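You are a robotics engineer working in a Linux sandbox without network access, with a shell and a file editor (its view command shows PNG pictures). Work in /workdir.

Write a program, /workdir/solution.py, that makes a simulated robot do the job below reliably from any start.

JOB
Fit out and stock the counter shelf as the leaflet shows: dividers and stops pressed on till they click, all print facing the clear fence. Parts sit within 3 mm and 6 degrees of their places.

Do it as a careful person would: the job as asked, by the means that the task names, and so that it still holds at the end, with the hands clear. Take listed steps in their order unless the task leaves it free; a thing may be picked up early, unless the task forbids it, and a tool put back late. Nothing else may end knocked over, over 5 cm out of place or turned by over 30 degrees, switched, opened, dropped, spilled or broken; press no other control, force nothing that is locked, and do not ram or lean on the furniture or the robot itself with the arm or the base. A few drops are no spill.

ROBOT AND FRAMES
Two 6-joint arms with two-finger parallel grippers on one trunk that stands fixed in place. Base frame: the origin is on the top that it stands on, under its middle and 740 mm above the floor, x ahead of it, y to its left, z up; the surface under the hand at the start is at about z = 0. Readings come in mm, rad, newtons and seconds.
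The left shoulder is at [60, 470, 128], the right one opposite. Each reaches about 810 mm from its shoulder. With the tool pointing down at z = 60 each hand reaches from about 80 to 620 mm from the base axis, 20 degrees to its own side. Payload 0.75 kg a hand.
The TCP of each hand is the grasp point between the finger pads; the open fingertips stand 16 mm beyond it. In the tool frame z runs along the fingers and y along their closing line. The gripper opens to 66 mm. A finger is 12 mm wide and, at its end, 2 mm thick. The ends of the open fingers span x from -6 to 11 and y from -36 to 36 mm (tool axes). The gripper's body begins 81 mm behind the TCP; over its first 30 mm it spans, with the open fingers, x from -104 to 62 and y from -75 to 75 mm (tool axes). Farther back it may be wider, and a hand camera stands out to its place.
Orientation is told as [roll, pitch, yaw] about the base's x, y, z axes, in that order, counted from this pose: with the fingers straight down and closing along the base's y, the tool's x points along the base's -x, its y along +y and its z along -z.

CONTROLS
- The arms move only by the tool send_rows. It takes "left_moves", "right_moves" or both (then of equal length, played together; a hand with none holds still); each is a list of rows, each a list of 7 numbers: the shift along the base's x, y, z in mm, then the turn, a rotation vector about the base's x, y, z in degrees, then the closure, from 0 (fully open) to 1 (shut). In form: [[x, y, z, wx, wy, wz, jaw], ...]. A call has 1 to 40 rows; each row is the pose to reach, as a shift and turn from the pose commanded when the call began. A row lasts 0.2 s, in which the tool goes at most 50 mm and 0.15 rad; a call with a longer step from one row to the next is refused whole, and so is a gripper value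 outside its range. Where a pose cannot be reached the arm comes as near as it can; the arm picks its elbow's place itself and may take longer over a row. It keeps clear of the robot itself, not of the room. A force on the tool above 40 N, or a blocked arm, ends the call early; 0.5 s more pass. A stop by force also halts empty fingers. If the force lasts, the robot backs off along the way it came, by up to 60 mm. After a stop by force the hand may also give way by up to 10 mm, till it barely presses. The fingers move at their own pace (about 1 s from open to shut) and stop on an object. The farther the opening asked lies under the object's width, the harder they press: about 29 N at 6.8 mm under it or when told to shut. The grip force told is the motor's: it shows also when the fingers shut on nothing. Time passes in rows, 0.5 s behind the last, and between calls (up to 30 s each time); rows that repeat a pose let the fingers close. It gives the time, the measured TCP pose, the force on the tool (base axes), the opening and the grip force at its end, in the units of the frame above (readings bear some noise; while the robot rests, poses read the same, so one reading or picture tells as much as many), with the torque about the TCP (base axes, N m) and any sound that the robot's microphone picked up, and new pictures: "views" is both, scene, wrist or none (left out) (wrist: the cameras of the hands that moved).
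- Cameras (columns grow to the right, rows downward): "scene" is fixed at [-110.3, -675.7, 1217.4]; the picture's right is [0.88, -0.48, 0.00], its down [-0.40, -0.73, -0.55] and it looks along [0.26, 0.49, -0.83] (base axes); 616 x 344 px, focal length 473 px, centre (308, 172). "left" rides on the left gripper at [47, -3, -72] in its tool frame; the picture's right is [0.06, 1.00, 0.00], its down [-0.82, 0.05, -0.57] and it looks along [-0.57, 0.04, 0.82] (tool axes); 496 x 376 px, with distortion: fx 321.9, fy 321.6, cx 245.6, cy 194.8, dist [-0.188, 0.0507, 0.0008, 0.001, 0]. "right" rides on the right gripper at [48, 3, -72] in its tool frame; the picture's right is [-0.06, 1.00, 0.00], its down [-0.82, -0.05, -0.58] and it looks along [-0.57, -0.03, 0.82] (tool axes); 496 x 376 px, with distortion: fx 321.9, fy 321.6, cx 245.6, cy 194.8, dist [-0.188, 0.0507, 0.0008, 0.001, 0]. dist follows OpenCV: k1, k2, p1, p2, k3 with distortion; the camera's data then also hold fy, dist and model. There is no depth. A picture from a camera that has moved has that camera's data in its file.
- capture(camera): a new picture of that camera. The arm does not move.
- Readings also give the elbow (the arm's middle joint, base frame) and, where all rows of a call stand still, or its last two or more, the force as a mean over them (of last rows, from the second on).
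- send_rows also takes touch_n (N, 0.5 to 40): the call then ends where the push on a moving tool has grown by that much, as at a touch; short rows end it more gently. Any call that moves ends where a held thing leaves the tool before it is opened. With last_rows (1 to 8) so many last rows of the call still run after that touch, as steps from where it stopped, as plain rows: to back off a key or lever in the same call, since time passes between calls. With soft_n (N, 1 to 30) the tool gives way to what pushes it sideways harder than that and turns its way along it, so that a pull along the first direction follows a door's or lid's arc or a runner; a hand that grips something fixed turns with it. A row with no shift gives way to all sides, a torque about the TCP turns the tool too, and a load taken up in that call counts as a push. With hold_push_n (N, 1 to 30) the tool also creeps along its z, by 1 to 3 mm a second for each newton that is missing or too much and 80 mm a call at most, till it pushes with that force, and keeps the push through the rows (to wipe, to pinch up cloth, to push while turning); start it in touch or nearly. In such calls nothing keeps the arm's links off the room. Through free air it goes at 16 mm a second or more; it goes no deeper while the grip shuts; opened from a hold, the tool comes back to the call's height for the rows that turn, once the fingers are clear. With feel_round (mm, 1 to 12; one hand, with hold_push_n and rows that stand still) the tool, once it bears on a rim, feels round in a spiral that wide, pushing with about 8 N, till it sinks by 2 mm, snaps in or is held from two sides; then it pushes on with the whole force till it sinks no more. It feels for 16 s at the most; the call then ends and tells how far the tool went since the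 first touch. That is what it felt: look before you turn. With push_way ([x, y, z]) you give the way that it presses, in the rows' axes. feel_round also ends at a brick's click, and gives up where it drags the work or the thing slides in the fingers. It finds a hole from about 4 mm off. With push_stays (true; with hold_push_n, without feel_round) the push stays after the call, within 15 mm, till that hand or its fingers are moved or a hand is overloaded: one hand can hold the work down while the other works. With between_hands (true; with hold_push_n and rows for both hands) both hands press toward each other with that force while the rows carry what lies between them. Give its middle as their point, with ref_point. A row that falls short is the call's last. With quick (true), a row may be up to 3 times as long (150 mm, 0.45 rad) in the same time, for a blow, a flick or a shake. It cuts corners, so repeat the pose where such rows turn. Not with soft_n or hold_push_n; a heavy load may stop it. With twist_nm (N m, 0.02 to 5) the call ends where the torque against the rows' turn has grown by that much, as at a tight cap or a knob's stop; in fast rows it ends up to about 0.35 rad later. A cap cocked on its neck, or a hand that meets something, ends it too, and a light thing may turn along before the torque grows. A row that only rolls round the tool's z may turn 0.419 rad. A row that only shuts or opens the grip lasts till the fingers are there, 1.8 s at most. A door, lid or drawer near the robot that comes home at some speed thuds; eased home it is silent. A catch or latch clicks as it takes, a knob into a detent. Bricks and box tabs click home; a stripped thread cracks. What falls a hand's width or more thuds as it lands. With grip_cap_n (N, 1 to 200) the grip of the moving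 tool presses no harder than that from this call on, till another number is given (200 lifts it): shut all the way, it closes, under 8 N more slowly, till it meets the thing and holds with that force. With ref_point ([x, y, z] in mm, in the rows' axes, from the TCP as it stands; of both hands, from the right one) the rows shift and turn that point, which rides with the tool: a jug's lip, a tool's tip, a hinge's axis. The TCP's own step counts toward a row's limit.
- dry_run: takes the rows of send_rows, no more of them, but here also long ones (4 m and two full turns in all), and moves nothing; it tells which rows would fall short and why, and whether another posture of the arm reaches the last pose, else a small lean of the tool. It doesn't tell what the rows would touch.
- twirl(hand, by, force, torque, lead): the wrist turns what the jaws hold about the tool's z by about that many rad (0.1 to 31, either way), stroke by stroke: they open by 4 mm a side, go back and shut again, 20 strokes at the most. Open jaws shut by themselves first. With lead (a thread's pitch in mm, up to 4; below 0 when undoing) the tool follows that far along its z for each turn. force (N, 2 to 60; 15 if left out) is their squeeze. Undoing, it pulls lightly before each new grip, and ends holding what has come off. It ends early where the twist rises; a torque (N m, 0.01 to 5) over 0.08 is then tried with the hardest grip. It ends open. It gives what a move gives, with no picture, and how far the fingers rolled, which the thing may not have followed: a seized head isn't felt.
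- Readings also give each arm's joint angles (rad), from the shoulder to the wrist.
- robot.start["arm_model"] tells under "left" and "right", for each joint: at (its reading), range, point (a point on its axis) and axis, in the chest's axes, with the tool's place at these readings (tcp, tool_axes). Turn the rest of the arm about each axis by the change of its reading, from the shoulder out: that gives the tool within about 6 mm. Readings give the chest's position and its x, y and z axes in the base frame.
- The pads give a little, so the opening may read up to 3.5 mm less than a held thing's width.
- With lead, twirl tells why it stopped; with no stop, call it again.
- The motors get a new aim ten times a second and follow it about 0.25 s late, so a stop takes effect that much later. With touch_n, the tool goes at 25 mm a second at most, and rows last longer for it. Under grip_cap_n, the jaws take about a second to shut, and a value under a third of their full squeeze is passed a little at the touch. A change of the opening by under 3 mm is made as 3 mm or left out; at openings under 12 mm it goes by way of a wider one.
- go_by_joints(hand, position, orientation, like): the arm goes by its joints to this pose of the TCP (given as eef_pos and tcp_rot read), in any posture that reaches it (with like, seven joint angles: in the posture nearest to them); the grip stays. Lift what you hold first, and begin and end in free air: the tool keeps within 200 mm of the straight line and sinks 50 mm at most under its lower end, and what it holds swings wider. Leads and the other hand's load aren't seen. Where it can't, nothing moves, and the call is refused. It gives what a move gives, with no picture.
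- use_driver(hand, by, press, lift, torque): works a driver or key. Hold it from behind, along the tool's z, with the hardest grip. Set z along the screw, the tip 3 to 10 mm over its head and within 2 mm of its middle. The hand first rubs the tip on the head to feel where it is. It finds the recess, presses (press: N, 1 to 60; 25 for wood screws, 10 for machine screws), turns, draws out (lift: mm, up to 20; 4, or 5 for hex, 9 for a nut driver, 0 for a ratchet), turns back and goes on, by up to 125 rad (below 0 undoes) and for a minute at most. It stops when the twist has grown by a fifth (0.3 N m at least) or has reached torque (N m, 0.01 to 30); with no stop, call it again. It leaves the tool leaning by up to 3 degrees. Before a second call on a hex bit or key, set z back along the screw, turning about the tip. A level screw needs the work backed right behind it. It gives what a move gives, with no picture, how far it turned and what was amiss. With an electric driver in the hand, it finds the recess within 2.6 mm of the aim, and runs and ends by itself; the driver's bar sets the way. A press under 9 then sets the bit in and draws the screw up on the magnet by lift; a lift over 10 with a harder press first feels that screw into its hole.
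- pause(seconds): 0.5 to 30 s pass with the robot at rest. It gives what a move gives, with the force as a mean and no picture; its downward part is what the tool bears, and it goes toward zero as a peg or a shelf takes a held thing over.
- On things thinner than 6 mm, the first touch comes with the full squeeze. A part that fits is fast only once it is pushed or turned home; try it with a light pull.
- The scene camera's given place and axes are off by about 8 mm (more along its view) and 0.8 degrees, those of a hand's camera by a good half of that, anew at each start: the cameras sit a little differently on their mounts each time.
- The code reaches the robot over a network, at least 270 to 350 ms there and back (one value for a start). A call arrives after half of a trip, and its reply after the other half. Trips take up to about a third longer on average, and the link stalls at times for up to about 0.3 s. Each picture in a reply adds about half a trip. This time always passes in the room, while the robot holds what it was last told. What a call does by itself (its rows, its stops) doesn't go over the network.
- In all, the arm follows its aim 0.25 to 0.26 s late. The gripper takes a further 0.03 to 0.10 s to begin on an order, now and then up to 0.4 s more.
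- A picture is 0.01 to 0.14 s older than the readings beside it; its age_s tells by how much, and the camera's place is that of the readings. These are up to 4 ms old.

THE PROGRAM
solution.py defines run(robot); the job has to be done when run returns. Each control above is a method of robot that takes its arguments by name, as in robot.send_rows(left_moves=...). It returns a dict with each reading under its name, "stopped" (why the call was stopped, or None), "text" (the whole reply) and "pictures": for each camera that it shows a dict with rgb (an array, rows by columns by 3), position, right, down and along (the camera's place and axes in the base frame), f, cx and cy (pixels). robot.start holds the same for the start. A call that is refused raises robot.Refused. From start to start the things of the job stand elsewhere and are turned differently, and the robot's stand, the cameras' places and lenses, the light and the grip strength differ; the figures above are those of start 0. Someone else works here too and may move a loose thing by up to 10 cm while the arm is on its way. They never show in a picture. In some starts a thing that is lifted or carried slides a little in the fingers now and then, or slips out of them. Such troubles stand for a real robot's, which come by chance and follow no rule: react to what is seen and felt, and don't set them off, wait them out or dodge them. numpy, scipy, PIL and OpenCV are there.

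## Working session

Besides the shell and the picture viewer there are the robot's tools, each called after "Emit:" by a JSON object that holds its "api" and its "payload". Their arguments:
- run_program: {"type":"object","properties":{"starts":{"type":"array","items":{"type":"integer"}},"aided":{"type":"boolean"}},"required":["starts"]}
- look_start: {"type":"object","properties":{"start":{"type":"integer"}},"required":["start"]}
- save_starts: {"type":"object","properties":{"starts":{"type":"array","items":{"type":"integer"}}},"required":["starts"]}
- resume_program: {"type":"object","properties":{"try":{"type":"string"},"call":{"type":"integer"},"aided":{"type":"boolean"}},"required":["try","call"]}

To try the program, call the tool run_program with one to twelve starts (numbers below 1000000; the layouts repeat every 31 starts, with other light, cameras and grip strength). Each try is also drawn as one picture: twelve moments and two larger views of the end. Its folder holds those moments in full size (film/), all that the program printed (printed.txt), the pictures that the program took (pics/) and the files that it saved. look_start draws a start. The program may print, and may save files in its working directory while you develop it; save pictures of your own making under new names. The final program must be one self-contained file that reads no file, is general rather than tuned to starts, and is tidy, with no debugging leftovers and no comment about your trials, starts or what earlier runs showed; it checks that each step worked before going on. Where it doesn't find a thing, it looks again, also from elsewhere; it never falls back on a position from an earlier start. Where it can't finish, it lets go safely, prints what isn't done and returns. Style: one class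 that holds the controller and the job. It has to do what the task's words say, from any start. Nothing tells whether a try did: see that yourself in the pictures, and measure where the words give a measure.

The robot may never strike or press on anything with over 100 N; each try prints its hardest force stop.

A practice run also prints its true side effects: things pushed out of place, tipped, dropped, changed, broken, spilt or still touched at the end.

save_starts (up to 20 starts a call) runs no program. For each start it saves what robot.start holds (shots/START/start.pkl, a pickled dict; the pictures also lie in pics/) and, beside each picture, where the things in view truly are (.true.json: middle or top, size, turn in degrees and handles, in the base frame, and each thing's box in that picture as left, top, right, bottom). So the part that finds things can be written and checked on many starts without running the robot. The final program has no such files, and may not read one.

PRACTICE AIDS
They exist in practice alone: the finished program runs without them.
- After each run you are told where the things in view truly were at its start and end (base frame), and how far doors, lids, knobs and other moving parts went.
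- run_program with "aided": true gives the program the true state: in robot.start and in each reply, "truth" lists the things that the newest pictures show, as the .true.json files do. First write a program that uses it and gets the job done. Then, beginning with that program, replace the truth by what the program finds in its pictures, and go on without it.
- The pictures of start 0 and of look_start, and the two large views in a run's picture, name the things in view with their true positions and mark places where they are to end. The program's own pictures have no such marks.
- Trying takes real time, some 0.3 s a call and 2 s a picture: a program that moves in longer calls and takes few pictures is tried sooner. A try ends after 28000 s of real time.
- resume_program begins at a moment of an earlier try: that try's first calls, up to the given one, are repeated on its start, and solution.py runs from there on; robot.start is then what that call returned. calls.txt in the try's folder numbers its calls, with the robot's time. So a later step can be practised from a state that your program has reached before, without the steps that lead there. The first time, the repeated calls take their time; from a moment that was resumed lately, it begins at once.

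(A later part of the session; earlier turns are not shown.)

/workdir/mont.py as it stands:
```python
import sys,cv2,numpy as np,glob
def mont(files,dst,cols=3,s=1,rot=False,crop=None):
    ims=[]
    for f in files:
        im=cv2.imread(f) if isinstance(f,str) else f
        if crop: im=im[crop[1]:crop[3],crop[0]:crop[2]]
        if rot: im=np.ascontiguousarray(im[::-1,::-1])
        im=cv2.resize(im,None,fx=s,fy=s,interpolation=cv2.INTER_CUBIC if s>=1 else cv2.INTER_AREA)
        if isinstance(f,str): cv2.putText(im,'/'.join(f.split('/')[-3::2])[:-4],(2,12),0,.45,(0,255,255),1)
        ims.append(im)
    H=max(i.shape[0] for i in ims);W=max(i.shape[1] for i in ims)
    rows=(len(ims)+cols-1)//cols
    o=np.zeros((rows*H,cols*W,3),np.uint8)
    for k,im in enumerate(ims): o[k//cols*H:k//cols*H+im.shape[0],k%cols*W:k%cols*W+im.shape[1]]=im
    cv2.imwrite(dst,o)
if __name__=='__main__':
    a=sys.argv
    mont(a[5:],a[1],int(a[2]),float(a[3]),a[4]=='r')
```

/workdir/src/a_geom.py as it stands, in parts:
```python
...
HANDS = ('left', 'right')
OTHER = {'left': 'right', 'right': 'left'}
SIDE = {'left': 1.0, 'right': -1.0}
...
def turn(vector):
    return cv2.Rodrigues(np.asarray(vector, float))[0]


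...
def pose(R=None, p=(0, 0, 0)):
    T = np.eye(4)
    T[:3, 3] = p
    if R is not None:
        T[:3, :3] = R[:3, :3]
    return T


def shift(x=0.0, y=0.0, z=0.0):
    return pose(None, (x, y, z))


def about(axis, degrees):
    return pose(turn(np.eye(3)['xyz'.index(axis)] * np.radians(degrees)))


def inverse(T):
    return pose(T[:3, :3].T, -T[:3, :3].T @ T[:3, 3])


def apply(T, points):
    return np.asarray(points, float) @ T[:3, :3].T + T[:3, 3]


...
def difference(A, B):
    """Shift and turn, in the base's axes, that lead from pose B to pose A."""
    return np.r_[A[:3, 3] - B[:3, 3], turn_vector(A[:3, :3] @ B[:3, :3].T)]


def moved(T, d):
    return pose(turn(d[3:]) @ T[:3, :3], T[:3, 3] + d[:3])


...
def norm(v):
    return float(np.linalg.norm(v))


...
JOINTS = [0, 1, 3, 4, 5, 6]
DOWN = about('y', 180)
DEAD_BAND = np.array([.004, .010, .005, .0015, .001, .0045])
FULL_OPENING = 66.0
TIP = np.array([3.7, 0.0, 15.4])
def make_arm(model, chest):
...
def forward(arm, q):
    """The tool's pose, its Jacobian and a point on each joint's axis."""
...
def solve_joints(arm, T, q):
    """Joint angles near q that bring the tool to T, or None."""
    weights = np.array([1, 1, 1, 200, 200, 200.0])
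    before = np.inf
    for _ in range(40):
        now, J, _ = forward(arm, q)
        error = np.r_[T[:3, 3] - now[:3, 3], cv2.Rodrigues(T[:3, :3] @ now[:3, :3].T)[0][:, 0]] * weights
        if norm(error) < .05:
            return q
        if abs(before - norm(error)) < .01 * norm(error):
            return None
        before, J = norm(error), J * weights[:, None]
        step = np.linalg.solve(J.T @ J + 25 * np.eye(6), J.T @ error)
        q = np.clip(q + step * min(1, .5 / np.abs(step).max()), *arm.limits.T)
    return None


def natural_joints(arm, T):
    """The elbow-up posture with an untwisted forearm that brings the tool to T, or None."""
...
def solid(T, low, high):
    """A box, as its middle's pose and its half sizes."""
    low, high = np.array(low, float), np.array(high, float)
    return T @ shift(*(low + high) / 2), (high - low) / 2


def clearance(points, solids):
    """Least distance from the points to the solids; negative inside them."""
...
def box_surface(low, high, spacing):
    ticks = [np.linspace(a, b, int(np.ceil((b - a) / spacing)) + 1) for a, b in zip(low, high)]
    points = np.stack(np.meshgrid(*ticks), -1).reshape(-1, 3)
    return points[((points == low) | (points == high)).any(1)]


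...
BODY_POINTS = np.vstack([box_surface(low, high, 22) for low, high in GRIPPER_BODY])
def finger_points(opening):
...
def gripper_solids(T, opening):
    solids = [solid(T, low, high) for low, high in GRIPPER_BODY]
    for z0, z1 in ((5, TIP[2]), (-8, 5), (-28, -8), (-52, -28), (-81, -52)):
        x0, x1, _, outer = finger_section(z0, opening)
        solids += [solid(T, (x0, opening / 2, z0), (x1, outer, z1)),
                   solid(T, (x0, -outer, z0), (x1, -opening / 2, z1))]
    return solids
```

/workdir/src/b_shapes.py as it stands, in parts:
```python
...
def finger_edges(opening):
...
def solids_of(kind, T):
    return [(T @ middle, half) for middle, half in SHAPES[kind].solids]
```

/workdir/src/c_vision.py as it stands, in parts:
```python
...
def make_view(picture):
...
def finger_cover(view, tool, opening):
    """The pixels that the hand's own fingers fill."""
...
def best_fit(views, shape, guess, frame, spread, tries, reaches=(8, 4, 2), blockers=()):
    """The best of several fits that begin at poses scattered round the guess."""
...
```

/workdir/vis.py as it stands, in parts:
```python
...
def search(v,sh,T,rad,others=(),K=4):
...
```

```bash
cd /workdir; cat > src/e_control.py <<'EOF'


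# ---------------------------------------------------------------- the controller and the job

class ShelfFitter:
    def __init__(self, robot):
        self.robot = robot
        self.hands = {}
        for name in HANDS:
            model = make_arm(robot.start['arm_model'][name], np.array(robot.start['chest position']))
            self.hands[name] = Record(name=name, model=model, arm=model, errors=np.zeros(12), jaw=0.0,
                                      fingers=np.eye(4), held=None)
        self.left, self.right = self.hands.values()
        self.read(robot.start)
        for hand in self.hands.values():
            hand.aim = hand.q.copy()
            hand.camera = inverse(forward(hand.model, hand.q)[0]) @ make_view(robot.start['pictures'][hand.name]).pose
        self.things = []
        self.fixtures = UNSEEN_TABLE + TRUNK

    # ------------------------------------------------------------ moving

    def read(self, reply):
        self.reply = reply
        for name, hand in self.hands.items():
            R = Rotation.from_euler('xyz', reply[f'{name}_tcp_rot']).as_matrix()
            q = np.array(reply[f'{name}_joint angles'])[JOINTS]
            T, J, _ = forward(hand.model, q)
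            error = difference(pose(R, reply[f'{name}_eef_pos']) @ DOWN, T) * POSE_WEIGHTS
            J = J * POSE_WEIGHTS[:, None]
            hand.q = q + np.linalg.solve(J.T @ J + 25 * np.eye(6), J.T @ error)
            hand.opening = reply[f'{name}_opening']

    def other(self, hand):
        return self.hands[OTHER[hand.name]]

    def tool(self, hand):
        return forward(hand.arm, hand.q)[0]

    def send(self, hand, aims, **options):
        """Commands these joint angles in turn. False if the arm was stopped or fell short."""
        for first in range(0, len(aims), 40):
            start = forward(hand.model, hand.aim)[0]
            steps = [difference(forward(hand.model, aim)[0], start) for aim in aims[first:first + 40]]
            rows = [[*map(float, np.r_[step[:3], np.degrees(step[3:])]), hand.jaw] for step in steps]
            self.read(self.robot.send_rows(**{f'{hand.name}_moves': rows}, **options))
            hand.aim = aims[first + len(rows) - 1].copy()
            if self.reply['stopped'] or 'out of reach' in self.reply['text']:
                hand.aim = hand.q.copy()
                return False
        return True

    def follow(self, hand, waypoints, pace=40.0, **options):
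        """Leads the joints through free air, pace mm a row, with each aim ahead by the joint's dead band."""
        lead = np.clip(hand.aim - hand.q, -DEAD_BAND, DEAD_BAND)
        hand.aim = hand.q + lead
        aims, before = [], hand.q
        for q in spaced(hand.model, [hand.q, *waypoints], pace):
            lead = np.clip(lead + 4 * (q - before), -DEAD_BAND, DEAD_BAND)
            aims.append(q + lead)
            before = q
        return self.send(hand, aims, **options)

    def glide(self, hand, goal, pace=12.0, **options):
        """Takes the tool to the goal in a straight line."""
        line = straight_line(hand.arm, hand.q, goal)
        return line is not None and self.follow(hand, line, pace, **options)

    def set_opening(self, hand, opening, **options):
        hand.jaw = float(np.clip(1 - opening / FULL_OPENING, 0, 1))
        self.send(hand, [hand.aim] * 2, **options)

    def obstacles(self, hand, but=()):
        solids = self.fixtures + arm_solids(self.other(hand))
        for thing in self.things:
            if not any(thing is exempt for exempt in (hand.held, *but)):
                solids += solids_of(thing.kind, self.pose_of(thing))
        return solids

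    def pose_of(self, thing):
        holders = [hand for hand in self.hands.values() if hand.held is thing]
        return self.tool(holders[0]) @ thing.in_hand if holders else thing.pose

    def travel(self, hand, goal, but=()):
        """Takes the hand round all obstacles to the goal, a pose or joint angles."""
        q = goal if goal.ndim == 1 else natural_joints(hand.arm, goal)
        route = None if q is None else find_route(hand.arm, hand_points(hand), hand.q, q, self.obstacles(hand, but))
        return route is not None and self.follow(hand, route)

    def park(self, hand):
        return self.travel(hand, tool_pose((330, SIDE[hand.name] * 520, 330), 0))

    # ------------------------------------------------------------ looking

    def capture(self, hand):
        view = make_view(self.robot.capture(camera=hand.name)['pictures'][hand.name])
        view.hand, view.q, view.others = hand, hand.q.copy(), arm_solids(self.other(hand))
        view.pose = self.tool(hand) @ hand.camera
        view.covered = finger_cover(view, self.tool(hand), hand.opening)
        return view

    def find_fingers(self, hand):
        """Measures where the open fingers stand before the hand's camera."""
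        view, T = self.capture(hand), self.tool(hand)
        view.covered[:] = False
        fit = best_fit([view], finger_edges(hand.opening), T, T, (6, 6, 8, .006, .006, .006), 12, (24, 12, 6, 3, 2))
        if fit.score > .7:
            hand.fingers = inverse(T) @ fit.pose
            hand.camera = inverse(hand.fingers) @ hand.camera
        return fit.score > .7
EOF
cat > src/d_paths.py <<'EOF'


# ---------------------------------------------------------------- paths

TRUNK = [solid(np.eye(4), (-52, -52, 0), (52, 52, 100)), solid(np.eye(4), (-250, -45, 0), (25, 45, 800))]
UNSEEN_TABLE = [solid(np.eye(4), (-100, -900, 0), (900, 900, 150)), solid(np.eye(4), (480, -900, 0), (900, 900, 265))]
SIGHT = 20.0


def tool_pose(position, yaw, pitch=0.0):
    return shift(*position) @ about('z', yaw) @ about('y', pitch) @ DOWN


def looking_pose(hand, target, distance, azimuth, elevation):
    """The tool's pose that shows the target in the free part of the hand's picture."""
    T = tool_pose(target, azimuth, elevation + SIGHT - 90)
    return T @ shift(*(-hand.camera[:3, 3] - distance * about('y', -SIGHT)[:3, 2]))


def spaced(arm, waypoints, pace):
    """Joint angles along the waypoints, about pace mm apart."""
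    dense = [waypoints[0]]
    for a, b in zip(waypoints, waypoints[1:]):
        dense += list(np.linspace(a, b, 2 + int(np.abs(b - a).max() / .1))[1:])
    poses = [forward(arm, q)[0] for q in dense]
    steps = [difference(b, a) for a, b in zip(poses, poses[1:])]
    lengths = np.cumsum([0] + [max(norm(d[:3]), 330 * norm(d[3:]), 1e-6) for d in steps])
    marks = np.linspace(0, lengths[-1], 2 + int(lengths[-1] / pace))[1:]
    return np.array([np.interp(marks, lengths, joint) for joint in np.array(dense).T]).T


def straight_line(arm, q, goal):
    """Joint angles that lead the tool straight to the goal, or None."""
    start = forward(arm, q)[0]
    way, line = difference(goal, start), []
    for part in np.linspace(0, 1, 2 + int(max(norm(way[:3]), 200 * norm(way[3:])) / 15))[1:]:
        q = solve_joints(arm, moved(start, way * part), q)
        if q is None:
            return None
        line.append(q)
    return line


def hand_points(hand, opening=None):
    """Points on the gripper and on what it holds, in the tool's frame."""
    points = [BODY_POINTS, finger_points(hand.opening if opening is None else opening)]
    if hand.held:
        shape = SHAPES[hand.held.kind]
        points.append(apply(hand.held.in_hand, box_surface(shape.low, shape.high, 12)))
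    return np.vstack(points)


def link_solid(a, b, radius):
    way = (b - a) / norm(b - a)
    side = np.cross(way, (0, 0, 1) if abs(way[2]) < .9 else (1, 0, 0))
    side /= norm(side)
    return solid(pose(np.c_[way, side, np.cross(way, side)], a), (-radius,) * 3, (norm(b - a) + radius, radius, radius))


def arm_solids(hand):
    T, _, points = forward(hand.arm, hand.q)
    corners = [points[1] * (1, 1, 0), *points[1:5]]
    return gripper_solids(T, hand.opening) + [link_solid(a, b, 42) for a, b in zip(corners, corners[1:])]


def arm_clearance(arm, points, q, solids):
    T, _, joints = forward(arm, q)
    points = apply(T, points)
    forearm = np.linspace(joints[2], joints[4], 8)
    return min(clearance(points, solids), points[:, 2].min(), clearance(forearm, solids) - 40)


def raised(arm, q, height, pull):
    """The posture with the wrist that much higher and nearer its shoulder, or None."""
    T, _, joints = forward(arm, q)
    out = (joints[4] - joints[1]) * (1, 1, 0)
    return solve_joints(arm, shift(*(UP * height - pull * out / norm(out))) @ T, q)


def find_route(arm, points, start, goal, solids, margin=30.0):
    """Waypoints in joint angles from start to goal that keep the margin, as far as the two ends allow."""
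    ends = [(forward(arm, q)[0], arm_clearance(arm, points, q, solids)) for q in (start, goal)]

    def free(a, b):
        for q in spaced(arm, [a, b], 20):
            T = forward(arm, q)[0]
            needed = min(margin, *[.75 * room - 1 + .1 * norm(difference(T, end)[:3]) for end, room in ends])
            if arm_clearance(arm, points, q, solids) < needed:
                return False
        return True

    def exits(q):
        found = [q]
        for height, pull in ((50, 0), (110, 0), (60, 40), (130, 70), (200, 130), (120, 170), (0, 110), (260, 220)):
            lifted = raised(arm, q, height, pull)
            if lifted is not None and free(q, lifted):
                found.append(lifted)
        return found

    if free(start, goal):
        return [goal]
    pairs = sorted(itertools.product(enumerate(exits(start)), enumerate(exits(goal))), key=lambda p: p[0][0] + p[1][0])
    for (_, a), (_, b) in pairs:
        if free(a, b):
            return [a, b, goal]
    for (_, a), (_, b) in pairs[::3]:
        folded = [np.r_[q[0], -.45, 1.6, 0, 1.9, q[5]] for q in (a, b)]
        if free(a, folded[0]) and free(*folded) and free(folded[1], b):
            return [a, *folded, b, goal]
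    return None
EOF
python3 - <<'EOF'
import re
s=open('/workdir/src/a_geom.py').read()
s=s.replace("FULL_OPENING = 66.0","POSE_WEIGHTS = np.array([1, 1, 1, 200, 200, 200.0])\nFULL_OPENING = 66.0")
s=s.replace("    weights = np.array([1, 1, 1, 200, 200, 200.0])\n","").replace("[0][:, 0]] * weights","[0][:, 0]] * POSE_WEIGHTS").replace("J * weights[:, None]","J * POSE_WEIGHTS[:, None]")
open('/workdir/src/a_geom.py','w').write(s)
EOF
cat > build.py <<'EOF'
"""build.py [dev file ...]: src/*.py (+ dev files) -> solution.py"""
import sys,glob
def source(): return ''.join(open(f).read() for f in sorted(glob.glob('/workdir/src/*.py')))
if __name__=='__main__':
    s=source()+''.join('\n\n'+open(f).read() for f in sys.argv[1:])
    compile(s,'solution.py','exec'); open('/workdir/solution.py','w').write(s); print(len(s.splitlines()),'lines')
EOF
mkdir -p dev; cat > dev/log.py <<'EOF'
import pickle, time
np.set_printoptions(precision=1,suppress=True,linewidth=200)
class Rec:
    """records all calls and replies"""
    def __init__(s,robot):
        s.r=robot; s.start=robot.start; s.Refused=robot.Refused; s.calls=[('start',{},robot.start)]; s.truth={}; s.npic=0
    def __getattr__(s,name):
        f=getattr(s.r,name)
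        def g(**kw):
            r=f(**kw); s.calls.append((name,kw,r)); s.npic+=len(r.get('pictures') or {}); return r
        return g
    def save(s): pickle.dump(s.calls,open('log.pkl','wb'))
def true_things(r):
    t=r.get('truth') or []
    return t if isinstance(t,list) else t['things']
LOGF=[None]
def say(*a):
    if LOGF[0] is None: LOGF[0]=open('say.txt','w')
    print(*a,file=LOGF[0],flush=True)
EOF
cat > dev/survey.py <<'EOF'
def run(robot):
    rec=Rec(robot); j=ShelfFitter(rec)
    try:
        for h in j.hands.values(): say('park',j.park(h), j.tool(h)[:3,3])
        for h in j.hands.values():
            s=SIDE[h.name]
            say('fingers',j.find_fingers(h),h.fingers[:3,3]); h.camera=h.fingers@h.camera
            V=[(240,-25,0,0),(300,0,180,0),(450,-10,0,0),(450,20,0,0),(240,30,0,0),(300,60,150,0),(330,45,-70,0),(450,50,0,0),(470,65,-75,0),(450,80,0,0),(240,85,0,0),(350,70,90,0)]
            for r,th,roll,pitch in V:
                a=np.radians(th); T=tool_pose((60+r*np.cos(a),s*(470-r*np.sin(a)),305),-s*(th+np.clip(roll,-160,160)),pitch)
                ok=j.travel(h,T); say(h.name,r,th,ok,difference(j.tool(h),T)[:3],rec.calls[-1][2]['text'].split('\n')[-1][:100])
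                if ok: j.capture(h)
            sh=[t for c in rec.calls for t in true_things(c[2]) if t['name']=='counter shelf'][-1]
            c=np.array(sh['centre']); az0=np.degrees(np.arctan2(c[1]-s*470,c[0]-60))
            for daz,el,d in ((0,45,400),(0,70,300),(70,65,300),(-70,65,300),(130,75,290),(-130,75,290),(30,50,330),(-30,50,330)):
                T=looking_pose(h,c,d,az0+daz,el); ok=j.travel(h,T); say('shelf',daz,el,ok,T[:3,3])
                if ok: j.capture(h)
            j.park(h)
    finally: rec.save()
EOF
python3 build.py dev/log.py dev/survey.py
```

```text
738 lines
```

Emit:
{"api": "run_program", "payload": {"starts": [0], "aided": true}}

```text
start 0: the program ran to its end; ended at 159 s after 68 calls; force stops 0; side effects: none; picture: runs/008_start0/film.png
truly, at the start (base frame, mm): counter shelf middle [260.0, -50.0, 19.0], turned -90.0 degrees; front fence middle [407.0, -239.0, 25.0], turned -90.0 degrees; header board middle [455.0, -239.0, 76.0], turned -90.0 degrees; dish bar pack middle [192.0, -293.0, 34.0], turned -169.0 degrees; freshener pack middle [212.0, -371.0, 45.0], turned 14.0 degrees; rose soap pack middle [554.0, -263.0, 38.0], turned 72.0 degrees; lane divider middle [239.0, 160.0, 28.0], turned -88.0 degrees; lane divider middle [186.0, 199.0, 28.0], turned -84.0 degrees; lane divider middle [222.0, 258.0, 28.0], turned -93.0 degrees; lane divider middle [192.0, 328.0, 28.0], turned -96.0 degrees; back stop middle [117.0, 92.0, 6.0], turned -137.0 degrees; back stop middle [328.0, 119.0, 7.0], turned 0.0 degrees; back stop middle [387.0, 283.0, 6.0], turned -18.0 degrees; panel holder middle [431.0, -239.0, 13.0], turned -90.0 degrees; counter shelf leaflet middle [597.0, 58.0, 133.0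], turned -90.0 degrees; figure three tile middle [345.0, 443.0, 35.0], turned -90.0 degrees
truly, at the end (base frame, mm): counter shelf middle [260.0, -50.0, 19.0], turned -90.0 degrees; front fence middle [407.0, -239.0, 25.0], turned -90.0 degrees; header board middle [455.0, -239.0, 76.0], turned -90.0 degrees; dish bar pack middle [192.0, -293.0, 34.0], turned -169.0 degrees; freshener pack middle [212.0, -371.0, 45.0], turned 14.0 degrees; rose soap pack middle [554.0, -263.0, 38.0], turned 72.0 degrees; lane divider middle [239.0, 160.0, 28.0], turned -88.0 degrees; lane divider middle [186.0, 199.0, 28.0], turned -84.0 degrees; lane divider middle [222.0, 258.0, 28.0], turned -93.0 degrees; lane divider middle [192.0, 328.0, 28.0], turned -96.0 degrees; back stop middle [117.0, 92.0, 6.0], turned -137.0 degrees; back stop middle [328.0, 119.0, 7.0], turned 0.0 degrees; back stop middle [387.0, 283.0, 6.0], turned -18.0 degrees; figure nine tile middle [345.0, 539.0, 35.0], turned -90.0 degrees; figure one tile middle [345.0, 491.0, 35.0], turned -90.0 degrees; figure five tile middle [275.0, 515.0, 35.0], turned -90.0 degrees
```

```bash
cd /workdir; cat runs/008_start0/say.txt; python3 - <<'EOF'
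import pickle
from mont import mont
C=pickle.load(open('runs/008_start0/log.pkl','rb'))
ims=[list(r['pictures'].values())[0]['rgb'][...,::-1] for n,k,r in C if n=='capture']
print(len(ims)); mont(ims,'v/a.png',6,.5,True)
EOF
```

```text
park True [328.3 520.4 333.2]
park True [ 331.8 -525.   339.2]
fingers True [-5.1  2.   7.1]
left 240 -25 True [0.7 2.1 2.2] chest axes: [[1.0, 0.0, 0.0], [0.0, 1.0, 0.0], [0.0, 0.0, 1.0]]
left 300 0 True [ 0.3  0.6 -6.5] chest axes: [[1.0, 0.0, 0.0], [0.0, 1.0, 0.0], [0.0, 0.0, 1.0]]
left 450 -10 True [ 4.6 -0.2 -8.6] chest axes: [[1.0, 0.0, 0.0], [0.0, 1.0, 0.0], [0.0, 0.0, 1.0]]
left 450 20 True [ 1.8 -3.9 -7.6] chest axes: [[1.0, 0.0, 0.0], [0.0, 1.0, 0.0], [0.0, 0.0, 1.0]]
left 240 30 True [ 3.2 -2.2  3.3] chest axes: [[1.0, 0.0, 0.0], [0.0, 1.0, 0.0], [0.0, 0.0, 1.0]]
left 300 60 True [-1.7  3.3 -6.5] chest axes: [[1.0, 0.0, 0.0], [0.0, 1.0, 0.0], [0.0, 0.0, 1.0]]
left 330 45 True [ 1.6 -1.  -0.5] chest axes: [[1.0, 0.0, 0.0], [0.0, 1.0, 0.0], [0.0, 0.0, 1.0]]
left 450 50 True [ 3.8 -0.3 -6.8] chest axes: [[1.0, 0.0, 0.0], [0.0, 1.0, 0.0], [0.0, 0.0, 1.0]]
left 470 65 False [94.5 81.  -6.8] taken
left 450 80 False [26.1  0.6 -6.2] chest axes: [[1.0, 0.0, 0.0], [0.0, 1.0, 0.0], [0.0, 0.0, 1.0]]
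left 240 85 False [  65.2 -121.7    6.7] chest axes: [[1.0, 0.0, 0.0], [0.0, 1.0, 0.0], [0.0, 0.0, 1.0]]
left 350 70 True [-0.9  4.8  6. ] chest axes: [[1.0, 0.0, 0.0], [0.0, 1.0, 0.0], [0.0, 0.0, 1.0]]
shelf 0 45 True [187.7 147.  256.4]
shelf 0 70 True [243.    3.1 228.9]
shelf 70 65 False [186.2 -48.1 223.3]
shelf -70 65 False [317.7  -4.  223.3]
shelf 130 75 False [240.4 -78.7 223.3]
shelf -130 75 False [291.6 -64.3 223.3]
shelf 30 50 False [150.5  42.7 220.2]
shelf -30 50 True [285.5  91.1 220.2]
fingers True [ 6.   4.4 -3. ]
right 240 -25 True [ 0.8  0.7 -0.5] chest axes: [[1.0, 0.0, 0.0], [0.0, 1.0, 0.0], [0.0, 0.0, 1.0]]
right 300 0 True [-1.4  0.7 -6. ] chest axes: [[1.0, 0.0, 0.0], [0.0, 1.0, 0.0], [0.0, 0.0, 1.0]]
right 450 -10 True [ 4.1 -0.5 -6.7] chest axes: [[1.0, 0.0, 0.0], [0.0, 1.0, 0.0], [0.0, 0.0, 1.0]]
right 450 20 True [ 1.2  2.8 -7.8] chest axes: [[1.0, 0.0, 0.0], [0.0, 1.0, 0.0], [0.0, 0.0, 1.0]]
right 240 30 True [ 1.7 -0.7  6.1] chest axes: [[1.0, 0.0, 0.0], [0.0, 1.0, 0.0], [0.0, 0.0, 1.0]]
right 300 60 True [-1.   1.3 -5.3] chest axes: [[1.0, 0.0, 0.0], [0.0, 1.0, 0.0], [0.0, 0.0, 1.0]]
right 330 45 True [ 2.5  4.1 -5.9] chest axes: [[1.0, 0.0, 0.0], [0.0, 1.0, 0.0], [0.0, 0.0, 1.0]]
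right 450 50 True [ 4.1  3.6 -6.6] chest axes: [[1.0, 0.0, 0.0], [0.0, 1.0, 0.0], [0.0, 0.0, 1.0]]
right 470 65 False [ 94.8 -77.7  -6.6] taken
right 450 80 False [ 24.8   0.3 -13.3] chest axes: [[1.0, 0.0, 0.0], [0.0, 1.0, 0.0], [0.0, 0.0, 1.0]]
right 240 85 False [ 66.2 133.7   1.1] chest axes: [[1.0, 0.0, 0.0], [0.0, 1.0, 0.0], [0.0, 0.0, 1.0]]
right 350 70 True [-2.3 -6.9  4.6] chest axes: [[1.0, 0.0, 0.0], [0.0, 1.0, 0.0], [0.0, 0.0, 1.0]]
shelf 0 45 True [ 173.  -241.   257.1]
shelf 0 70 True [ 239.4 -101.5  229.5]
shelf 70 65 True [314.1 -99.9 223.9]
shelf -70 65 True [186.5 -46.5 223.9]
shelf 130 75 True [292.2 -38.  223.8]
shelf -130 75 True [242.6 -20.4 223.8]
shelf 30 50 True [ 274.9 -192.6  220.8]
shelf -30 50 False [ 144.  -134.2  220.8]
30
```

View /workdir/v/a.png

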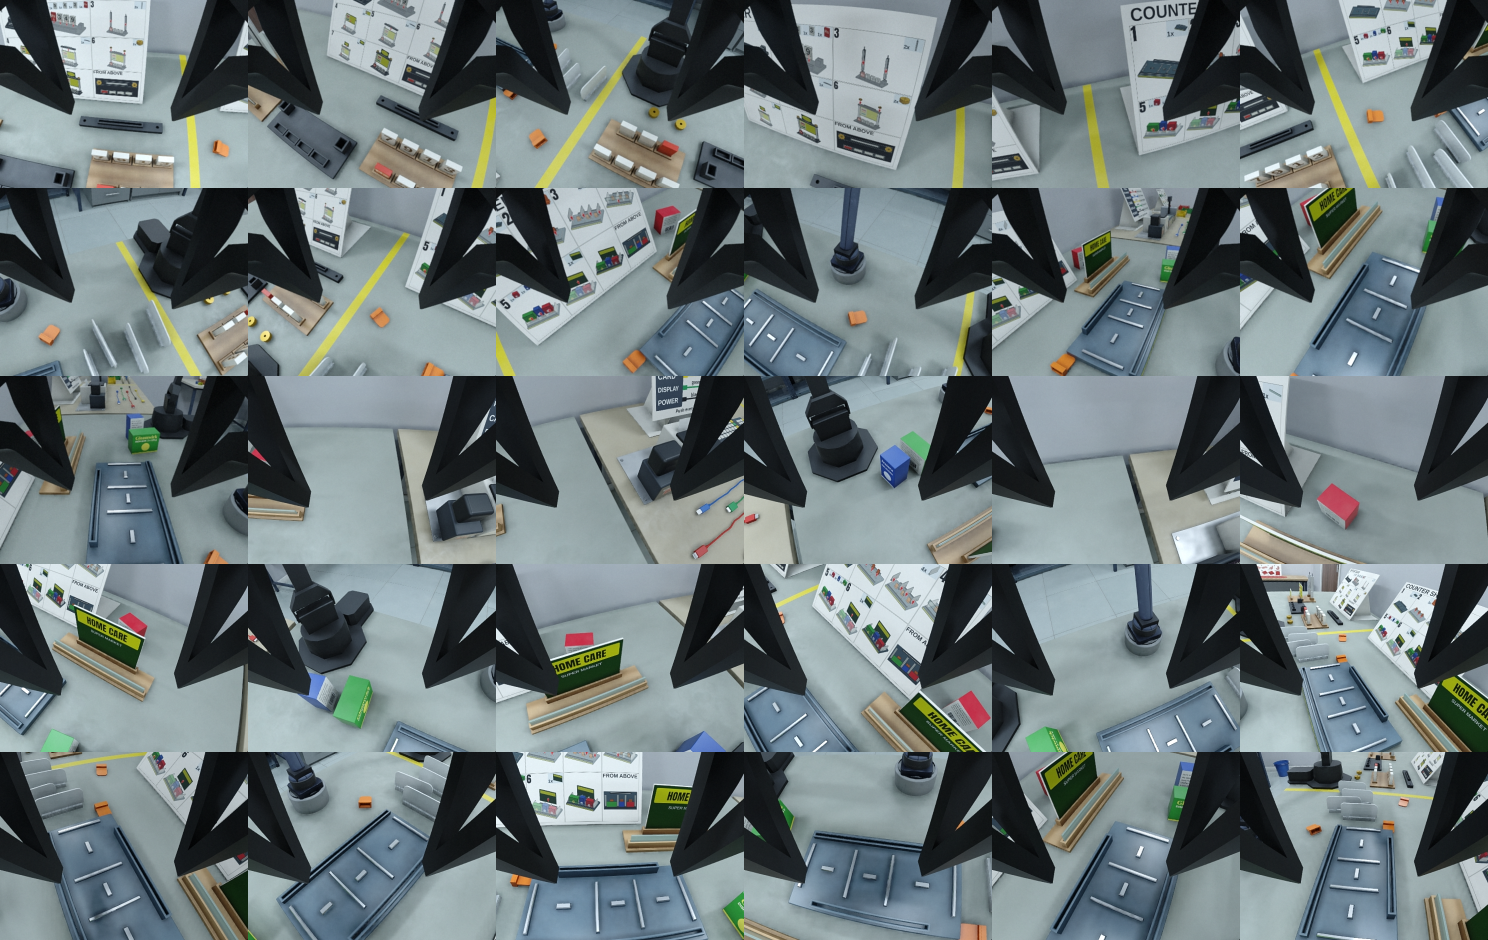

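```bash
cd /workdir; python3 - <<'EOF'
import pickle,numpy as np,build
exec(build.source())
np.set_printoptions(precision=1,suppress=True,linewidth=200)
C=pickle.load(open('runs/008_start0/log.pkl','rb'))
for i,(n,k,r) in enumerate(C):
    if n=='send_rows':
        t=r['text'].split('chest axes')[1].split('\n')[1:]
        if t or r['stopped']: print(i,list(k),len(list(k.values())[0]),r['stopped'],t)
# lag = aim - q with exact aim
arms={h:make_arm(C[0][2]['arm_model'][h],np.array([0,0,128.])) for h in HANDS}
def P(r,h): return pose(Rotation.from_euler('xyz',r[h+'_tcp_rot']).as_matrix(),r[h+'_eef_pos'])@DOWN
cmd={h:P(C[0][2],h) for h in HANDS}; prev=C[0][2]
for i,(n,k,r) in enumerate(C[:48]):
    if n=='send_rows':
        h=list(k)[0][:-6]; row=np.array(k[h+'_moves'][-1]); cmd[h]=moved(cmd[h],np.r_[row[:3],np.radians(row[3:6])])
        q=np.array(r[h+'_joint angles'])[JOINTS]; q0=np.array(prev[h+'_joint angles'])[JOINTS]; a=solve_joints(arms[h],cmd[h],q)
        print(i,h,q.round(2),np.sign(q-q0).astype(int),None if a is None else (a-q)*1000,r[h+'_contact_force'])
        prev=r
        if 'out of reach' in r['text']: cmd[h]=P(r,h)
EOF
```

```text
1 left [-0.2 -0.2  1.5  0.   1.9 -0.2] [-1 -1  1  1  1 -1] [  7.8 -12.1  18.3 -15.7 -16.6  -1.8] [2.1, 0.6, 2.0]
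2 right [-0.2 -0.2  1.4  0.   1.9 -0.2] [-1 -1  1  1  1 -1] [ 27.9 -33.1  60.2 -24.7 -37.6  13.7] [2.9, -0.4, 2.2]
4 left [-0.4 -0.4  1.7 -0.   1.8 -0. ] [-1 -1  1 -1 -1  1] [ 11.9  -9.9  21.6 -15.8 -16.   23. ] [2.3, 1.8, 1.2]
6 left [-0.  -0.1  1.5  0.   1.8 -2.8] [ 1  1 -1  1 -1 -1] [ -1.7 -13.1  13.9   8.6 -36.  -11.8] [-2.4, 1.1, -1.5]
8 left [-0.2  0.5  0.7 -0.   2.  -0. ] [-1  1 -1 -1  1  1] [  1.6  -1.6  -4.4 -16.   -1.7  10.7] [-5.4, -1.0, -3.9]
10 left [0.3 0.4 0.7 0.  2.  0. ] [ 1 -1  1  1 -1  1] [  1.6  -1.2  -9.7 -17.2   1.5 -10.3] [-5.0, 1.1, -3.8]
12 left [ 0.5 -0.3  1.7  0.   1.8 -0. ] [ 1 -1  1 -1 -1 -1] [  6.9 -21.4  26.3 -17.2  -7.3  -0.2] [1.2, 0.0, 1.5]
14 left [ 1.  -0.2  1.5  0.   1.8 -2.6] [ 1  1 -1  1 -1 -1] [ -2.2 -15.6  11.4   8.5 -33.9 -11.4] [-1.2, 3.0, -3.3]
16 left [ 0.8 -0.   1.4  0.   1.9  1.2] [-1  1 -1  1  1  1] [-6.   1.3 -4.5  6.5 -2.2  8.9] [-0.9, 1.9, -1.4]
18 left [0.9 0.5 0.7 0.  2.  0. ] [ 1  1 -1  1  1 -1] [ 11.6  13.9 -31.1 -15.9   8.8  -6.8] [-3.9, 3.9, -3.4]
20 left [ 1.3  0.5  0.7  0.   2.  -0. ] [ 1  1 -1 -1 -1 -1] [ 63.1 -16.7  -1.1 -17.6  -1.7  -6.4] [1.7, -7.0, 3.5]
21 left [ 1.3  0.1  1.2  0.   1.9 -0. ] [-1 -1  1 -1 -1 -1] [ 150.5 -458.4  504.6   -1.5  -52.7   12.6] [1.1, -4.6, 3.1]
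22 left [ 1.2  0.   1.3  0.   1.9 -1.6] [-1 -1  1  1 -1 -1] [ 13.9   8.5  27.6 -30.2 -40.3  11.3] [-0.2, -1.0, 1.5]
24 left [ 1.2 -0.3  1.9 -0.   1.2 -0. ] [-1 -1  1 -1 -1  1] [-0.9 17.4 -6.3 -4.8 -7.1 18.1] [1.8, -3.0, 0.3]
26 left [ 1.2  0.6  0.7 -0.   1.8  0. ] [ 1  1 -1  1  1  1] [  1.5  39.7 -67.8  -1.8  33.3   5.5] [-2.1, 4.7, -1.9]
28 left [ 1.3  0.4  1.1 -0.1  1.6  0.4] [ 1 -1  1 -1 -1  1] [ 133.9 -260.1  406.3 -119.6 -288.   435.4] [1.3, -4.1, 1.4]
29 left [ 0.9  0.1  1.5  0.3  1.3 -0.8] [-1 -1  1  1 -1 -1] [ 14.   -2.3  13.6 -30.8 -30.9   1. ] [1.2, -2.2, -0.3]
31 left [-0.2 -0.2  1.4 -0.   1.9 -0.2] [-1 -1 -1 -1  1  1] [ 10.   -9.6  40.7 -20.3 -27.8  11.9] [0.3, -0.4, -1.4]
33 right [-0.4 -0.4  1.7 -0.   1.8 -0. ] [-1 -1  1 -1 -1  1] [ 20.  -13.1  35.7 -22.9 -20.5  31.7] [2.2, -1.2, 2.1]
35 right [-0.  -0.2  1.5  0.   1.8 -2.8] [ 1  1 -1  1  1 -1] [ -0.2 -23.1  37.7  15.4 -58.7 -12.3] [-2.4, -0.8, -2.5]
37 right [-0.2  0.5  0.6 -0.   2.1 -0. ] [-1  1 -1 -1  1  1] [  9.1 -22.9  47.9 -22.9 -35.4  11.8] [-6.7, 1.1, -3.7]
39 right [0.3 0.4 0.7 0.  2.  0. ] [ 1 -1  1  1 -1  1] [ 10.9  -6.9  19.6 -26.6 -22.   -4.6] [-4.7, -2.0, -4.6]
41 right [ 0.5 -0.4  1.7 -0.   1.8 -0. ] [ 1 -1  1 -1 -1 -1] [ 29.8 -14.7  38.5 -23.9 -26.1  22.3] [2.5, 0.4, 2.3]
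43 right [ 1.  -0.1  1.5  0.   1.8 -2.6] [ 1  1 -1  1 -1 -1] [ -2.  -21.9  36.5   8.8 -59.6 -15. ] [-1.3, -2.3, -2.0]
45 right [ 0.8 -0.   1.4  0.   1.8  1.2] [-1  1 -1 -1  1  1] [ -7.1   3.9   8.7   4.1 -12.7   7.4] [-2.1, -2.1, -2.1]
47 right [0.9 0.5 0.6 0.  2.  0. ] [ 1  1 -1  1  1 -1] [ 12.9 -19.1  40.4 -21.5 -34.7 -12.4] [-3.3, -4.0, -4.0]
```

```bash
cd /workdir; python3 - <<'EOF'
import pickle,numpy as np,build
C=pickle.load(open('runs/008_start0/log.pkl','rb'))
for i,(n,k,r) in enumerate(C):
    if n=='send_rows':
        t=[l for l in r['text'].split('\n') if not l.startswith(('t:','left_','right_','chest'))]
        if t or r['stopped']: print(i,list(k),len(list(k.values())[0]),r['stopped'],t, r[list(k)[0][:-6]+'_eef_pos'])
print(C[19][2]['text'])
EOF
```

```text
1 ['left_moves'] 9 None ["left joints allow a turn about the tool's z of: [2.793, -3.142]"] [328.3, 520.4, 333.2]
2 ['right_moves'] 14 None ["right joints allow a turn about the tool's z of: [3.142, -2.793]"] [331.8, -525.0, 339.2]
4 ['left_moves'] 4 None ["left joints allow a turn about the tool's z of: [2.967, -2.967]"] [278.2, 573.5, 307.2]
6 ['left_moves'] 27 None ["left joints allow a turn about the tool's z of: [0.175, -5.76]"] [360.3, 470.6, 298.5]
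8 ['left_moves'] 25 None ["left joints allow a turn about the tool's z of: [2.967, -2.967]"] [507.8, 547.9, 296.4]
10 ['left_moves'] 9 None ["left joints allow a turn about the tool's z of: [2.967, -2.967]"] [484.7, 312.2, 297.4]
12 ['left_moves'] 6 None ["left joints allow a turn about the tool's z of: [2.967, -2.967]"] [271.0, 347.8, 308.3]
14 ['left_moves'] 26 None ["left joints allow a turn about the tool's z of: [0.349, -5.585]"] [208.3, 213.5, 298.5]
16 ['left_moves'] 34 None ["left joints allow a turn about the tool's z of: [4.189, -1.745]"] [294.9, 235.7, 304.5]
18 ['left_moves'] 11 None ["left joints allow a turn about the tool's z of: [2.967, -2.967]"] [353.1, 125.0, 298.2]
20 ['left_moves'] 6 None ["left hand out of reach, approached as far as the arm can: row 6 (row 6: the arm would meet the robot's body; short by 25.0 mm and 0.052 rad)", "left joints allow a turn about the tool's z of: [2.967, -2.967]"] [164.2, 27.4, 298.8]
21 ['left_moves'] 6 None ["left hand out of reach, approached as far as the arm can: row 3 (row 3: the arm would meet the robot's body; short by 29.0 mm and 0.0 rad)", "left joints allow a turn about the tool's z of: [0.0, -2.967]"] [146.1, 109.2, 311.7]
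22 ['left_moves'] 14 None ["left joints allow a turn about the tool's z of: [1.396, -4.538]"] [178.8, 145.9, 311.0]
24 ['left_moves'] 14 None ["left joints allow a turn about the tool's z of: [2.967, -2.967]"] [189.1, 149.1, 253.9]
26 ['left_moves'] 5 None ["left joints allow a turn about the tool's z of: [2.967, -2.967]"] [242.5, -0.1, 222.1]
28 ['left_moves'] 6 None ["left hand out of reach, approached as far as the arm can: row 4 (row 4: the arm would meet the robot's body; short by 16.0 mm and 0.105 rad)", "left joints allow a turn about the tool's z of: [3.316, -2.618]"] [197.4, 8.5, 219.5]
29 ['left_moves'] 8 None ["left joints allow a turn about the tool's z of: [2.094, -3.84]"] [284.0, 94.5, 226.7]
31 ['left_moves'] 15 None ["left joints allow a turn about the tool's z of: [2.793, -3.142]"] [332.1, 518.6, 339.7]
33 ['right_moves'] 4 None ["right joints allow a turn about the tool's z of: [2.967, -2.967]"] [278.3, -570.7, 304.5]
35 ['right_moves'] 27 None ["right joints allow a turn about the tool's z of: [5.76, -0.175]"] [358.6, -469.3, 299.0]
37 ['right_moves'] 25 None ["right joints allow a turn about the tool's z of: [2.967, -2.967]"] [507.3, -548.6, 298.3]
39 ['right_moves'] 9 None ["right joints allow a turn about the tool's z of: [2.967, -2.967]"] [484.1, -313.3, 297.2]
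41 ['right_moves'] 6 None ["right joints allow a turn about the tool's z of: [2.967, -2.967]"] [269.5, -350.7, 311.1]
43 ['right_moves'] 26 None ["right joints allow a turn about the tool's z of: [5.585, -0.349]"] [209.0, -208.9, 299.7]
45 ['right_moves'] 34 None ["right joints allow a turn about the tool's z of: [1.745, -4.189]"] [295.8, -232.6, 299.1]
47 ['right_moves'] 11 None ["right joints allow a turn about the tool's z of: [2.967, -2.967]"] [353.4, -121.7, 298.4]
49 ['right_moves'] 6 None ["right hand out of reach, approached as far as the arm can: row 6 (row 6: the arm would meet the robot's body; short by 26.0 mm and 0.052 rad)", "right joints allow a turn about the tool's z of: [2.967, -2.967]"] [162.9, -26.5, 291.7]
50 ['right_moves'] 6 None ["right hand out of reach, approached as far as the arm can: row 2 (row 2: the arm would meet the robot's body; short by 4.0 mm and 0.0 rad)", "right joints allow a turn about the tool's z of: [2.967, -0.698]"] [147.1, -97.2, 306.1]
51 ['right_moves'] 15 None ["right joints allow a turn about the tool's z of: [4.538, -1.396]"] [177.4, -148.0, 309.6]
53 ['right_moves'] 15 None ["right joints allow a turn about the tool's z of: [2.967, -2.967]"] [176.9, -243.2, 264.3]
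55 ['right_moves'] 5 None ["right joints allow a turn about the tool's z of: [2.967, -2.967]"] [237.1, -100.9, 220.7]
57 ['right_moves'] 11 None ["right joints allow a turn about the tool's z of: [4.363, -1.571]"] [316.6, -96.6, 220.9]
59 ['right_moves'] 21 None ["right joints allow a turn about the tool's z of: [1.571, -4.363]"] [190.0, -45.3, 218.4]
61 ['right_moves'] 29 None ["right joints allow a turn about the tool's z of: [5.236, -0.698]"] [292.0, -37.7, 221.0]
63 ['right_moves'] 38 None ["right joints allow a turn about the tool's z of: [0.698, -5.236]"] [245.7, -17.5, 216.7]
65 ['right_moves'] 24 None ["right joints allow a turn about the tool's z of: [3.84, -2.094]"] [274.6, -193.2, 228.7]
67 ['right_moves'] 10 None ["right hand out of reach, approached as far as the arm can: row 9 (row 9: the arm would meet the robot's body; short by 16.0 mm and 0.122 rad)", "right joints allow a turn about the tool's z of: [2.443, -3.491]"] [172.5, -146.3, 218.8]
68 ['right_moves'] 12 None ["right joints allow a turn about the tool's z of: [3.142, -2.793]"] [330.9, -522.8, 329.4]
taken
```

```bash
cd /workdir; cat > dev/probe.py <<'EOF'
def run(robot):
    rec=Rec(robot); j=ShelfFitter(rec); out=[]
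    try:
        for h in j.hands.values(): j.park(h)
        h=j.left
        j.travel(h,tool_pose((330,200,250),0))
        S=forward(h.model,h.aim)[0]
        def dry(Ts):
            rows=[[*map(float,np.r_[d[:3],np.degrees(d[3:])]),0.0] for d in [difference(T,S) for T in Ts]]
            return rec.dry_run(left_moves=rows)
        t0=time.time(); n=0
        for z in (10,60,130,220,310):
          for phi in (0,35,70):
            for yaw,pitch in ((-60,0),(-150,0),(30,0),(90,0),(-60,-25),(0,20)):
                a=np.radians(phi); Ts=[tool_pose((r*np.cos(a),r*np.sin(a),z),yaw,pitch) for r in np.arange(260,40,-10)]
                r=dry(Ts); out.append((z,phi,yaw,pitch,r['text']))
                if n<2: say(r)
                n+=1
        say(time.time()-t0)
    finally: rec.save(); pickle.dump(out,open('probe.pkl','wb'))
EOF
python3 build.py dev/log.py dev/probe.py
```

```text
739 lines
```

Emit:
{"api": "run_program", "payload": {"starts": [0]}}

```text
start 0: the program ran to its end; ended at 34 s after 93 calls; force stops 0; side effects: none; picture: runs/009_start0/film.png
truly, at the start (base frame, mm): counter shelf middle [260.0, -50.0, 19.0], turned -90.0 degrees; front fence middle [407.0, -239.0, 25.0], turned -90.0 degrees; header board middle [455.0, -239.0, 76.0], turned -90.0 degrees; dish bar pack middle [192.0, -293.0, 34.0], turned -169.0 degrees; freshener pack middle [212.0, -371.0, 45.0], turned 14.0 degrees; rose soap pack middle [554.0, -263.0, 38.0], turned 72.0 degrees; lane divider middle [239.0, 160.0, 28.0], turned -88.0 degrees; lane divider middle [186.0, 199.0, 28.0], turned -84.0 degrees; lane divider middle [222.0, 258.0, 28.0], turned -93.0 degrees; lane divider middle [192.0, 328.0, 28.0], turned -96.0 degrees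; back stop middle [117.0, 92.0, 6.0], turned -137.0 degrees; back stop middle [328.0, 119.0, 7.0], turned 0.0 degrees; back stop middle [387.0, 283.0, 6.0], turned -18.0 degrees; panel holder middle [431.0, -239.0, 13.0], turned -90.0 degrees; counter shelf leaflet middle [597.0, 58.0, 133.0], turned -90.0 degrees; figure three tile middle [345.0, 443.0, 35.0], turned -90.0 degrees
truly, at the end (base frame, mm): counter shelf middle [260.0, -50.0, 19.0], turned -90.0 degrees; front fence middle [407.0, -239.0, 25.0], turned -90.0 degrees; header board middle [455.0, -239.0, 76.0], turned -90.0 degrees; dish bar pack middle [192.0, -293.0, 34.0], turned -169.0 degrees; rose soap pack middle [554.0, -263.0, 38.0], turned 72.0 degrees; lane divider middle [239.0, 160.0, 28.0], turned -88.0 degrees; lane divider middle [186.0, 199.0, 28.0], turned -84.0 degrees; lane divider middle [222.0, 258.0, 28.0], turned -93.0 degrees; lane divider middle [192.0, 328.0, 28.0], turned -96.0 degrees; back stop middle [117.0, 92.0, 6.0], turned -137.0 degrees; back stop middle [328.0, 119.0, 7.0], turned 0.0 degrees; back stop middle [387.0, 283.0, 6.0], turned -18.0 degrees; figure three tile middle [345.0, 443.0, 35.0], turned -90.0 degrees; counter shelf leaflet middle [597.0, 58.0, 133.0], turned -90.0 degrees; figure four tile middle [275.0, 467.0, 35.0], turned -90.0 degrees; figure one tile middle [345.0, 491.0, 35.0], turned -90.0 degrees
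```

```bash
cd /workdir; cut -c1-1500 runs/009_start0/say.txt
```

```text
{'stopped': None, 'text': "left hand would fall short: row 11, 12, 13, 14, 15, 16, 17, 18, 19, 20, 21, 22 (row 11: the arm would meet the robot's body; short by 11.0 mm and 0.0 rad; no clear posture reaches the last pose from here)", 'left hand would fall short': "row 11, 12, 13, 14, 15, 16, 17, 18, 19, 20, 21, 22 (row 11: the arm would meet the robot's body; short by 11.0 mm and 0.0 rad; no clear posture reaches the last pose from here)", 'pictures': {}}
{'stopped': None, 'text': "left hand would fall short: row 11, 12, 13, 14, 15, 16, 17, 18, 19, 20, 21, 22 (row 11: the arm would meet the robot's body; short by 6.0 mm and 0.0 rad; no clear posture reaches the last pose from here)", 'left hand would fall short': "row 11, 12, 13, 14, 15, 16, 17, 18, 19, 20, 21, 22 (row 11: the arm would meet the robot's body; short by 6.0 mm and 0.0 rad; no clear posture reaches the last pose from here)", 'pictures': {}}
23.78087043762207
```

```bash
cd /workdir; python3 - <<'EOF'
import pickle,re,numpy as np,build
exec(build.source())
O=pickle.load(open('runs/009_start0/probe.pkl','rb'))
for k,(z,phi,yaw,pitch,t) in enumerate(O):
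    m=re.search(r'\(row (\d+): ([^;]*); short by ([\d.]+) mm and ([\d.]+)',t)
    if k%6==0: print(f'\nz{z} phi{phi}',end=': ')
    if not m: print('free',end=' | '); continue
    r=260-10*(int(m[1])-1)+float(m[3])
    a=np.radians(phi); T=tool_pose((r*np.cos(a),r*np.sin(a),z),yaw,pitch); P=apply(T,BODY_POINTS)
    print(f'y{yaw}p{pitch} r={r:.0f} xmin={P[:,0].min():.0f} rmin={np.hypot(P[:,0],P[:,1]).min():.0f}',m[2][-6:] if 'body' not in m[2] else '',end=' | ')
EOF
```

```text
z10 phi0: y-60p0 r=171 xmin=75 rmin=77  | y-150p0 r=166 xmin=38 rmin=41  | y30p0 r=172 xmin=81 rmin=88  | y90p0 r=168 xmin=93 rmin=93  | y-60p-25 r=194 xmin=69 rmin=93  | y0p20 r=104 xmin=59 rmin=59  | 
z10 phi35: y-60p0 r=178 xmin=50 rmin=102  | y-150p0 r=174 xmin=15 rmin=69  | y30p0 r=180 xmin=56 rmin=110  | y90p0 r=178 xmin=71 rmin=81  | y-60p-25 r=203 xmin=42 rmin=127  | y0p20 r=108 xmin=43 rmin=57  | 
z10 phi70: y-60p0 r=296 xmin=5 rmin=175  | y-150p0 r=290 xmin=-28 rmin=162  | y30p0 r=299 xmin=11 rmin=204  | y90p0 r=294 xmin=26 rmin=216  | y-60p-25 r=337 xmin=-9 rmin=241  | y0p20 r=183 xmin=17 rmin=102  | 
z60 phi0: y-60p0 r=171 xmin=75 rmin=77  | y-150p0 r=166 xmin=38 rmin=41  | y30p0 r=172 xmin=81 rmin=88  | y90p0 r=168 xmin=93 rmin=93  | y-60p-25 r=194 xmin=69 rmin=93  | y0p20 r=103 xmin=58 rmin=58  | 
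z60 phi35: y-60p0 r=178 xmin=50 rmin=102  | y-150p0 r=174 xmin=15 rmin=69  | y30p0 r=179 xmin=55 rmin=109  | y90p0 r=178 xmin=71 rmin=81  | y-60p-25 r=203 xmin=42 rmin=127  | y0p20 r=109 xmin=44 rmin=58  | 
z60 phi70: y-60p0 r=293 xmin=4 rmin=172  | y-150p0 r=287 xmin=-29 rmin=159  | y30p0 r=296 xmin=10 rmin=201  | y90p0 r=292 xmin=25 rmin=214  | y-60p-25 r=330 xmin=-12 rmin=234  | y0p20 r=183 xmin=17 rmin=102  | 
z130 phi0: y-60p0 r=171 xmin=75 rmin=77  | y-150p0 r=166 xmin=38 rmin=41  | y30p0 r=172 xmin=81 rmin=88  | y90p0 r=168 xmin=93 rmin=93  | y-60p-25 r=194 xmin=69 rmin=93  | y0p20 r=103 xmin=58 rmin=58  | 
z130 phi35: y-60p0 r=178 xmin=50 rmin=102  | y-150p0 r=174 xmin=15 rmin=69  | y30p0 r=180 xmin=56 rmin=110  | y90p0 r=178 xmin=71 rmin=81  | y-60p-25 r=203 xmin=42 rmin=127  | y0p20 r=108 xmin=43 rmin=57  | 
z130 phi70: y-60p0 r=289 xmin=3 rmin=168  | y-150p0 r=284 xmin=-30 rmin=156  | y30p0 r=289 xmin=8 rmin=194  | y90p0 r=288 xmin=24 rmin=210  | y-60p-25 r=322 xmin=-15 rmin=226  | y0p20 r=182 xmin=17 rmin=101  | 
z220 phi0: y-60p0 r=171 xmin=75 rmin=77  | y-150p0 r=166 xmin=38 rmin=41  | y30p0 r=172 xmin=81 rmin=88  | y90p0 r=168 xmin=93 rmin=93  | y-60p-25 r=194 xmin=69 rmin=93  | y0p20 r=266 xmin=221 rmin=221 ulder) | 
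z220 phi35: y-60p0 r=178 xmin=50 rmin=102  | y-150p0 r=174 xmin=15 rmin=69  | y30p0 r=180 xmin=56 rmin=110  | y90p0 r=178 xmin=71 rmin=81  | y-60p-25 r=203 xmin=42 rmin=127  | y0p20 r=109 xmin=44 rmin=58  | 
z220 phi70: y-60p0 r=286 xmin=2 rmin=165  | y-150p0 r=282 xmin=-31 rmin=154  | y30p0 r=288 xmin=7 rmin=193  | y90p0 r=285 xmin=22 rmin=207  | y-60p-25 r=317 xmin=-16 rmin=221  | y0p20 r=184 xmin=18 rmin=103  | 
z310 phi0: y-60p0 r=302 xmin=206 rmin=207 ulder) | y-150p0 r=303 xmin=175 rmin=176 ulder) | y30p0 r=307 xmin=216 rmin=218 ulder) | y90p0 r=306 xmin=231 rmin=231 ulder) | y-60p-25 r=194 xmin=69 rmin=93  | y0p20 r=333 xmin=288 rmin=288 ulder) | 
z310 phi35: y-60p0 r=178 xmin=50 rmin=102  | y-150p0 r=174 xmin=15 rmin=69  | y30p0 r=180 xmin=56 rmin=110  | y90p0 r=178 xmin=71 rmin=81  | y-60p-25 r=203 xmin=42 rmin=127  | y0p20 r=109 xmin=44 rmin=58  | 
z310 phi70: y-60p0 r=287 xmin=2 rmin=166  | y-150p0 r=282 xmin=-31 rmin=154  | y30p0 r=288 xmin=7 rmin=193  | y90p0 r=286 xmin=23 rmin=208  | y-60p-25 r=318 xmin=-16 rmin=222  | y0p20 r=182 xmin=17 rmin=101  | 
```

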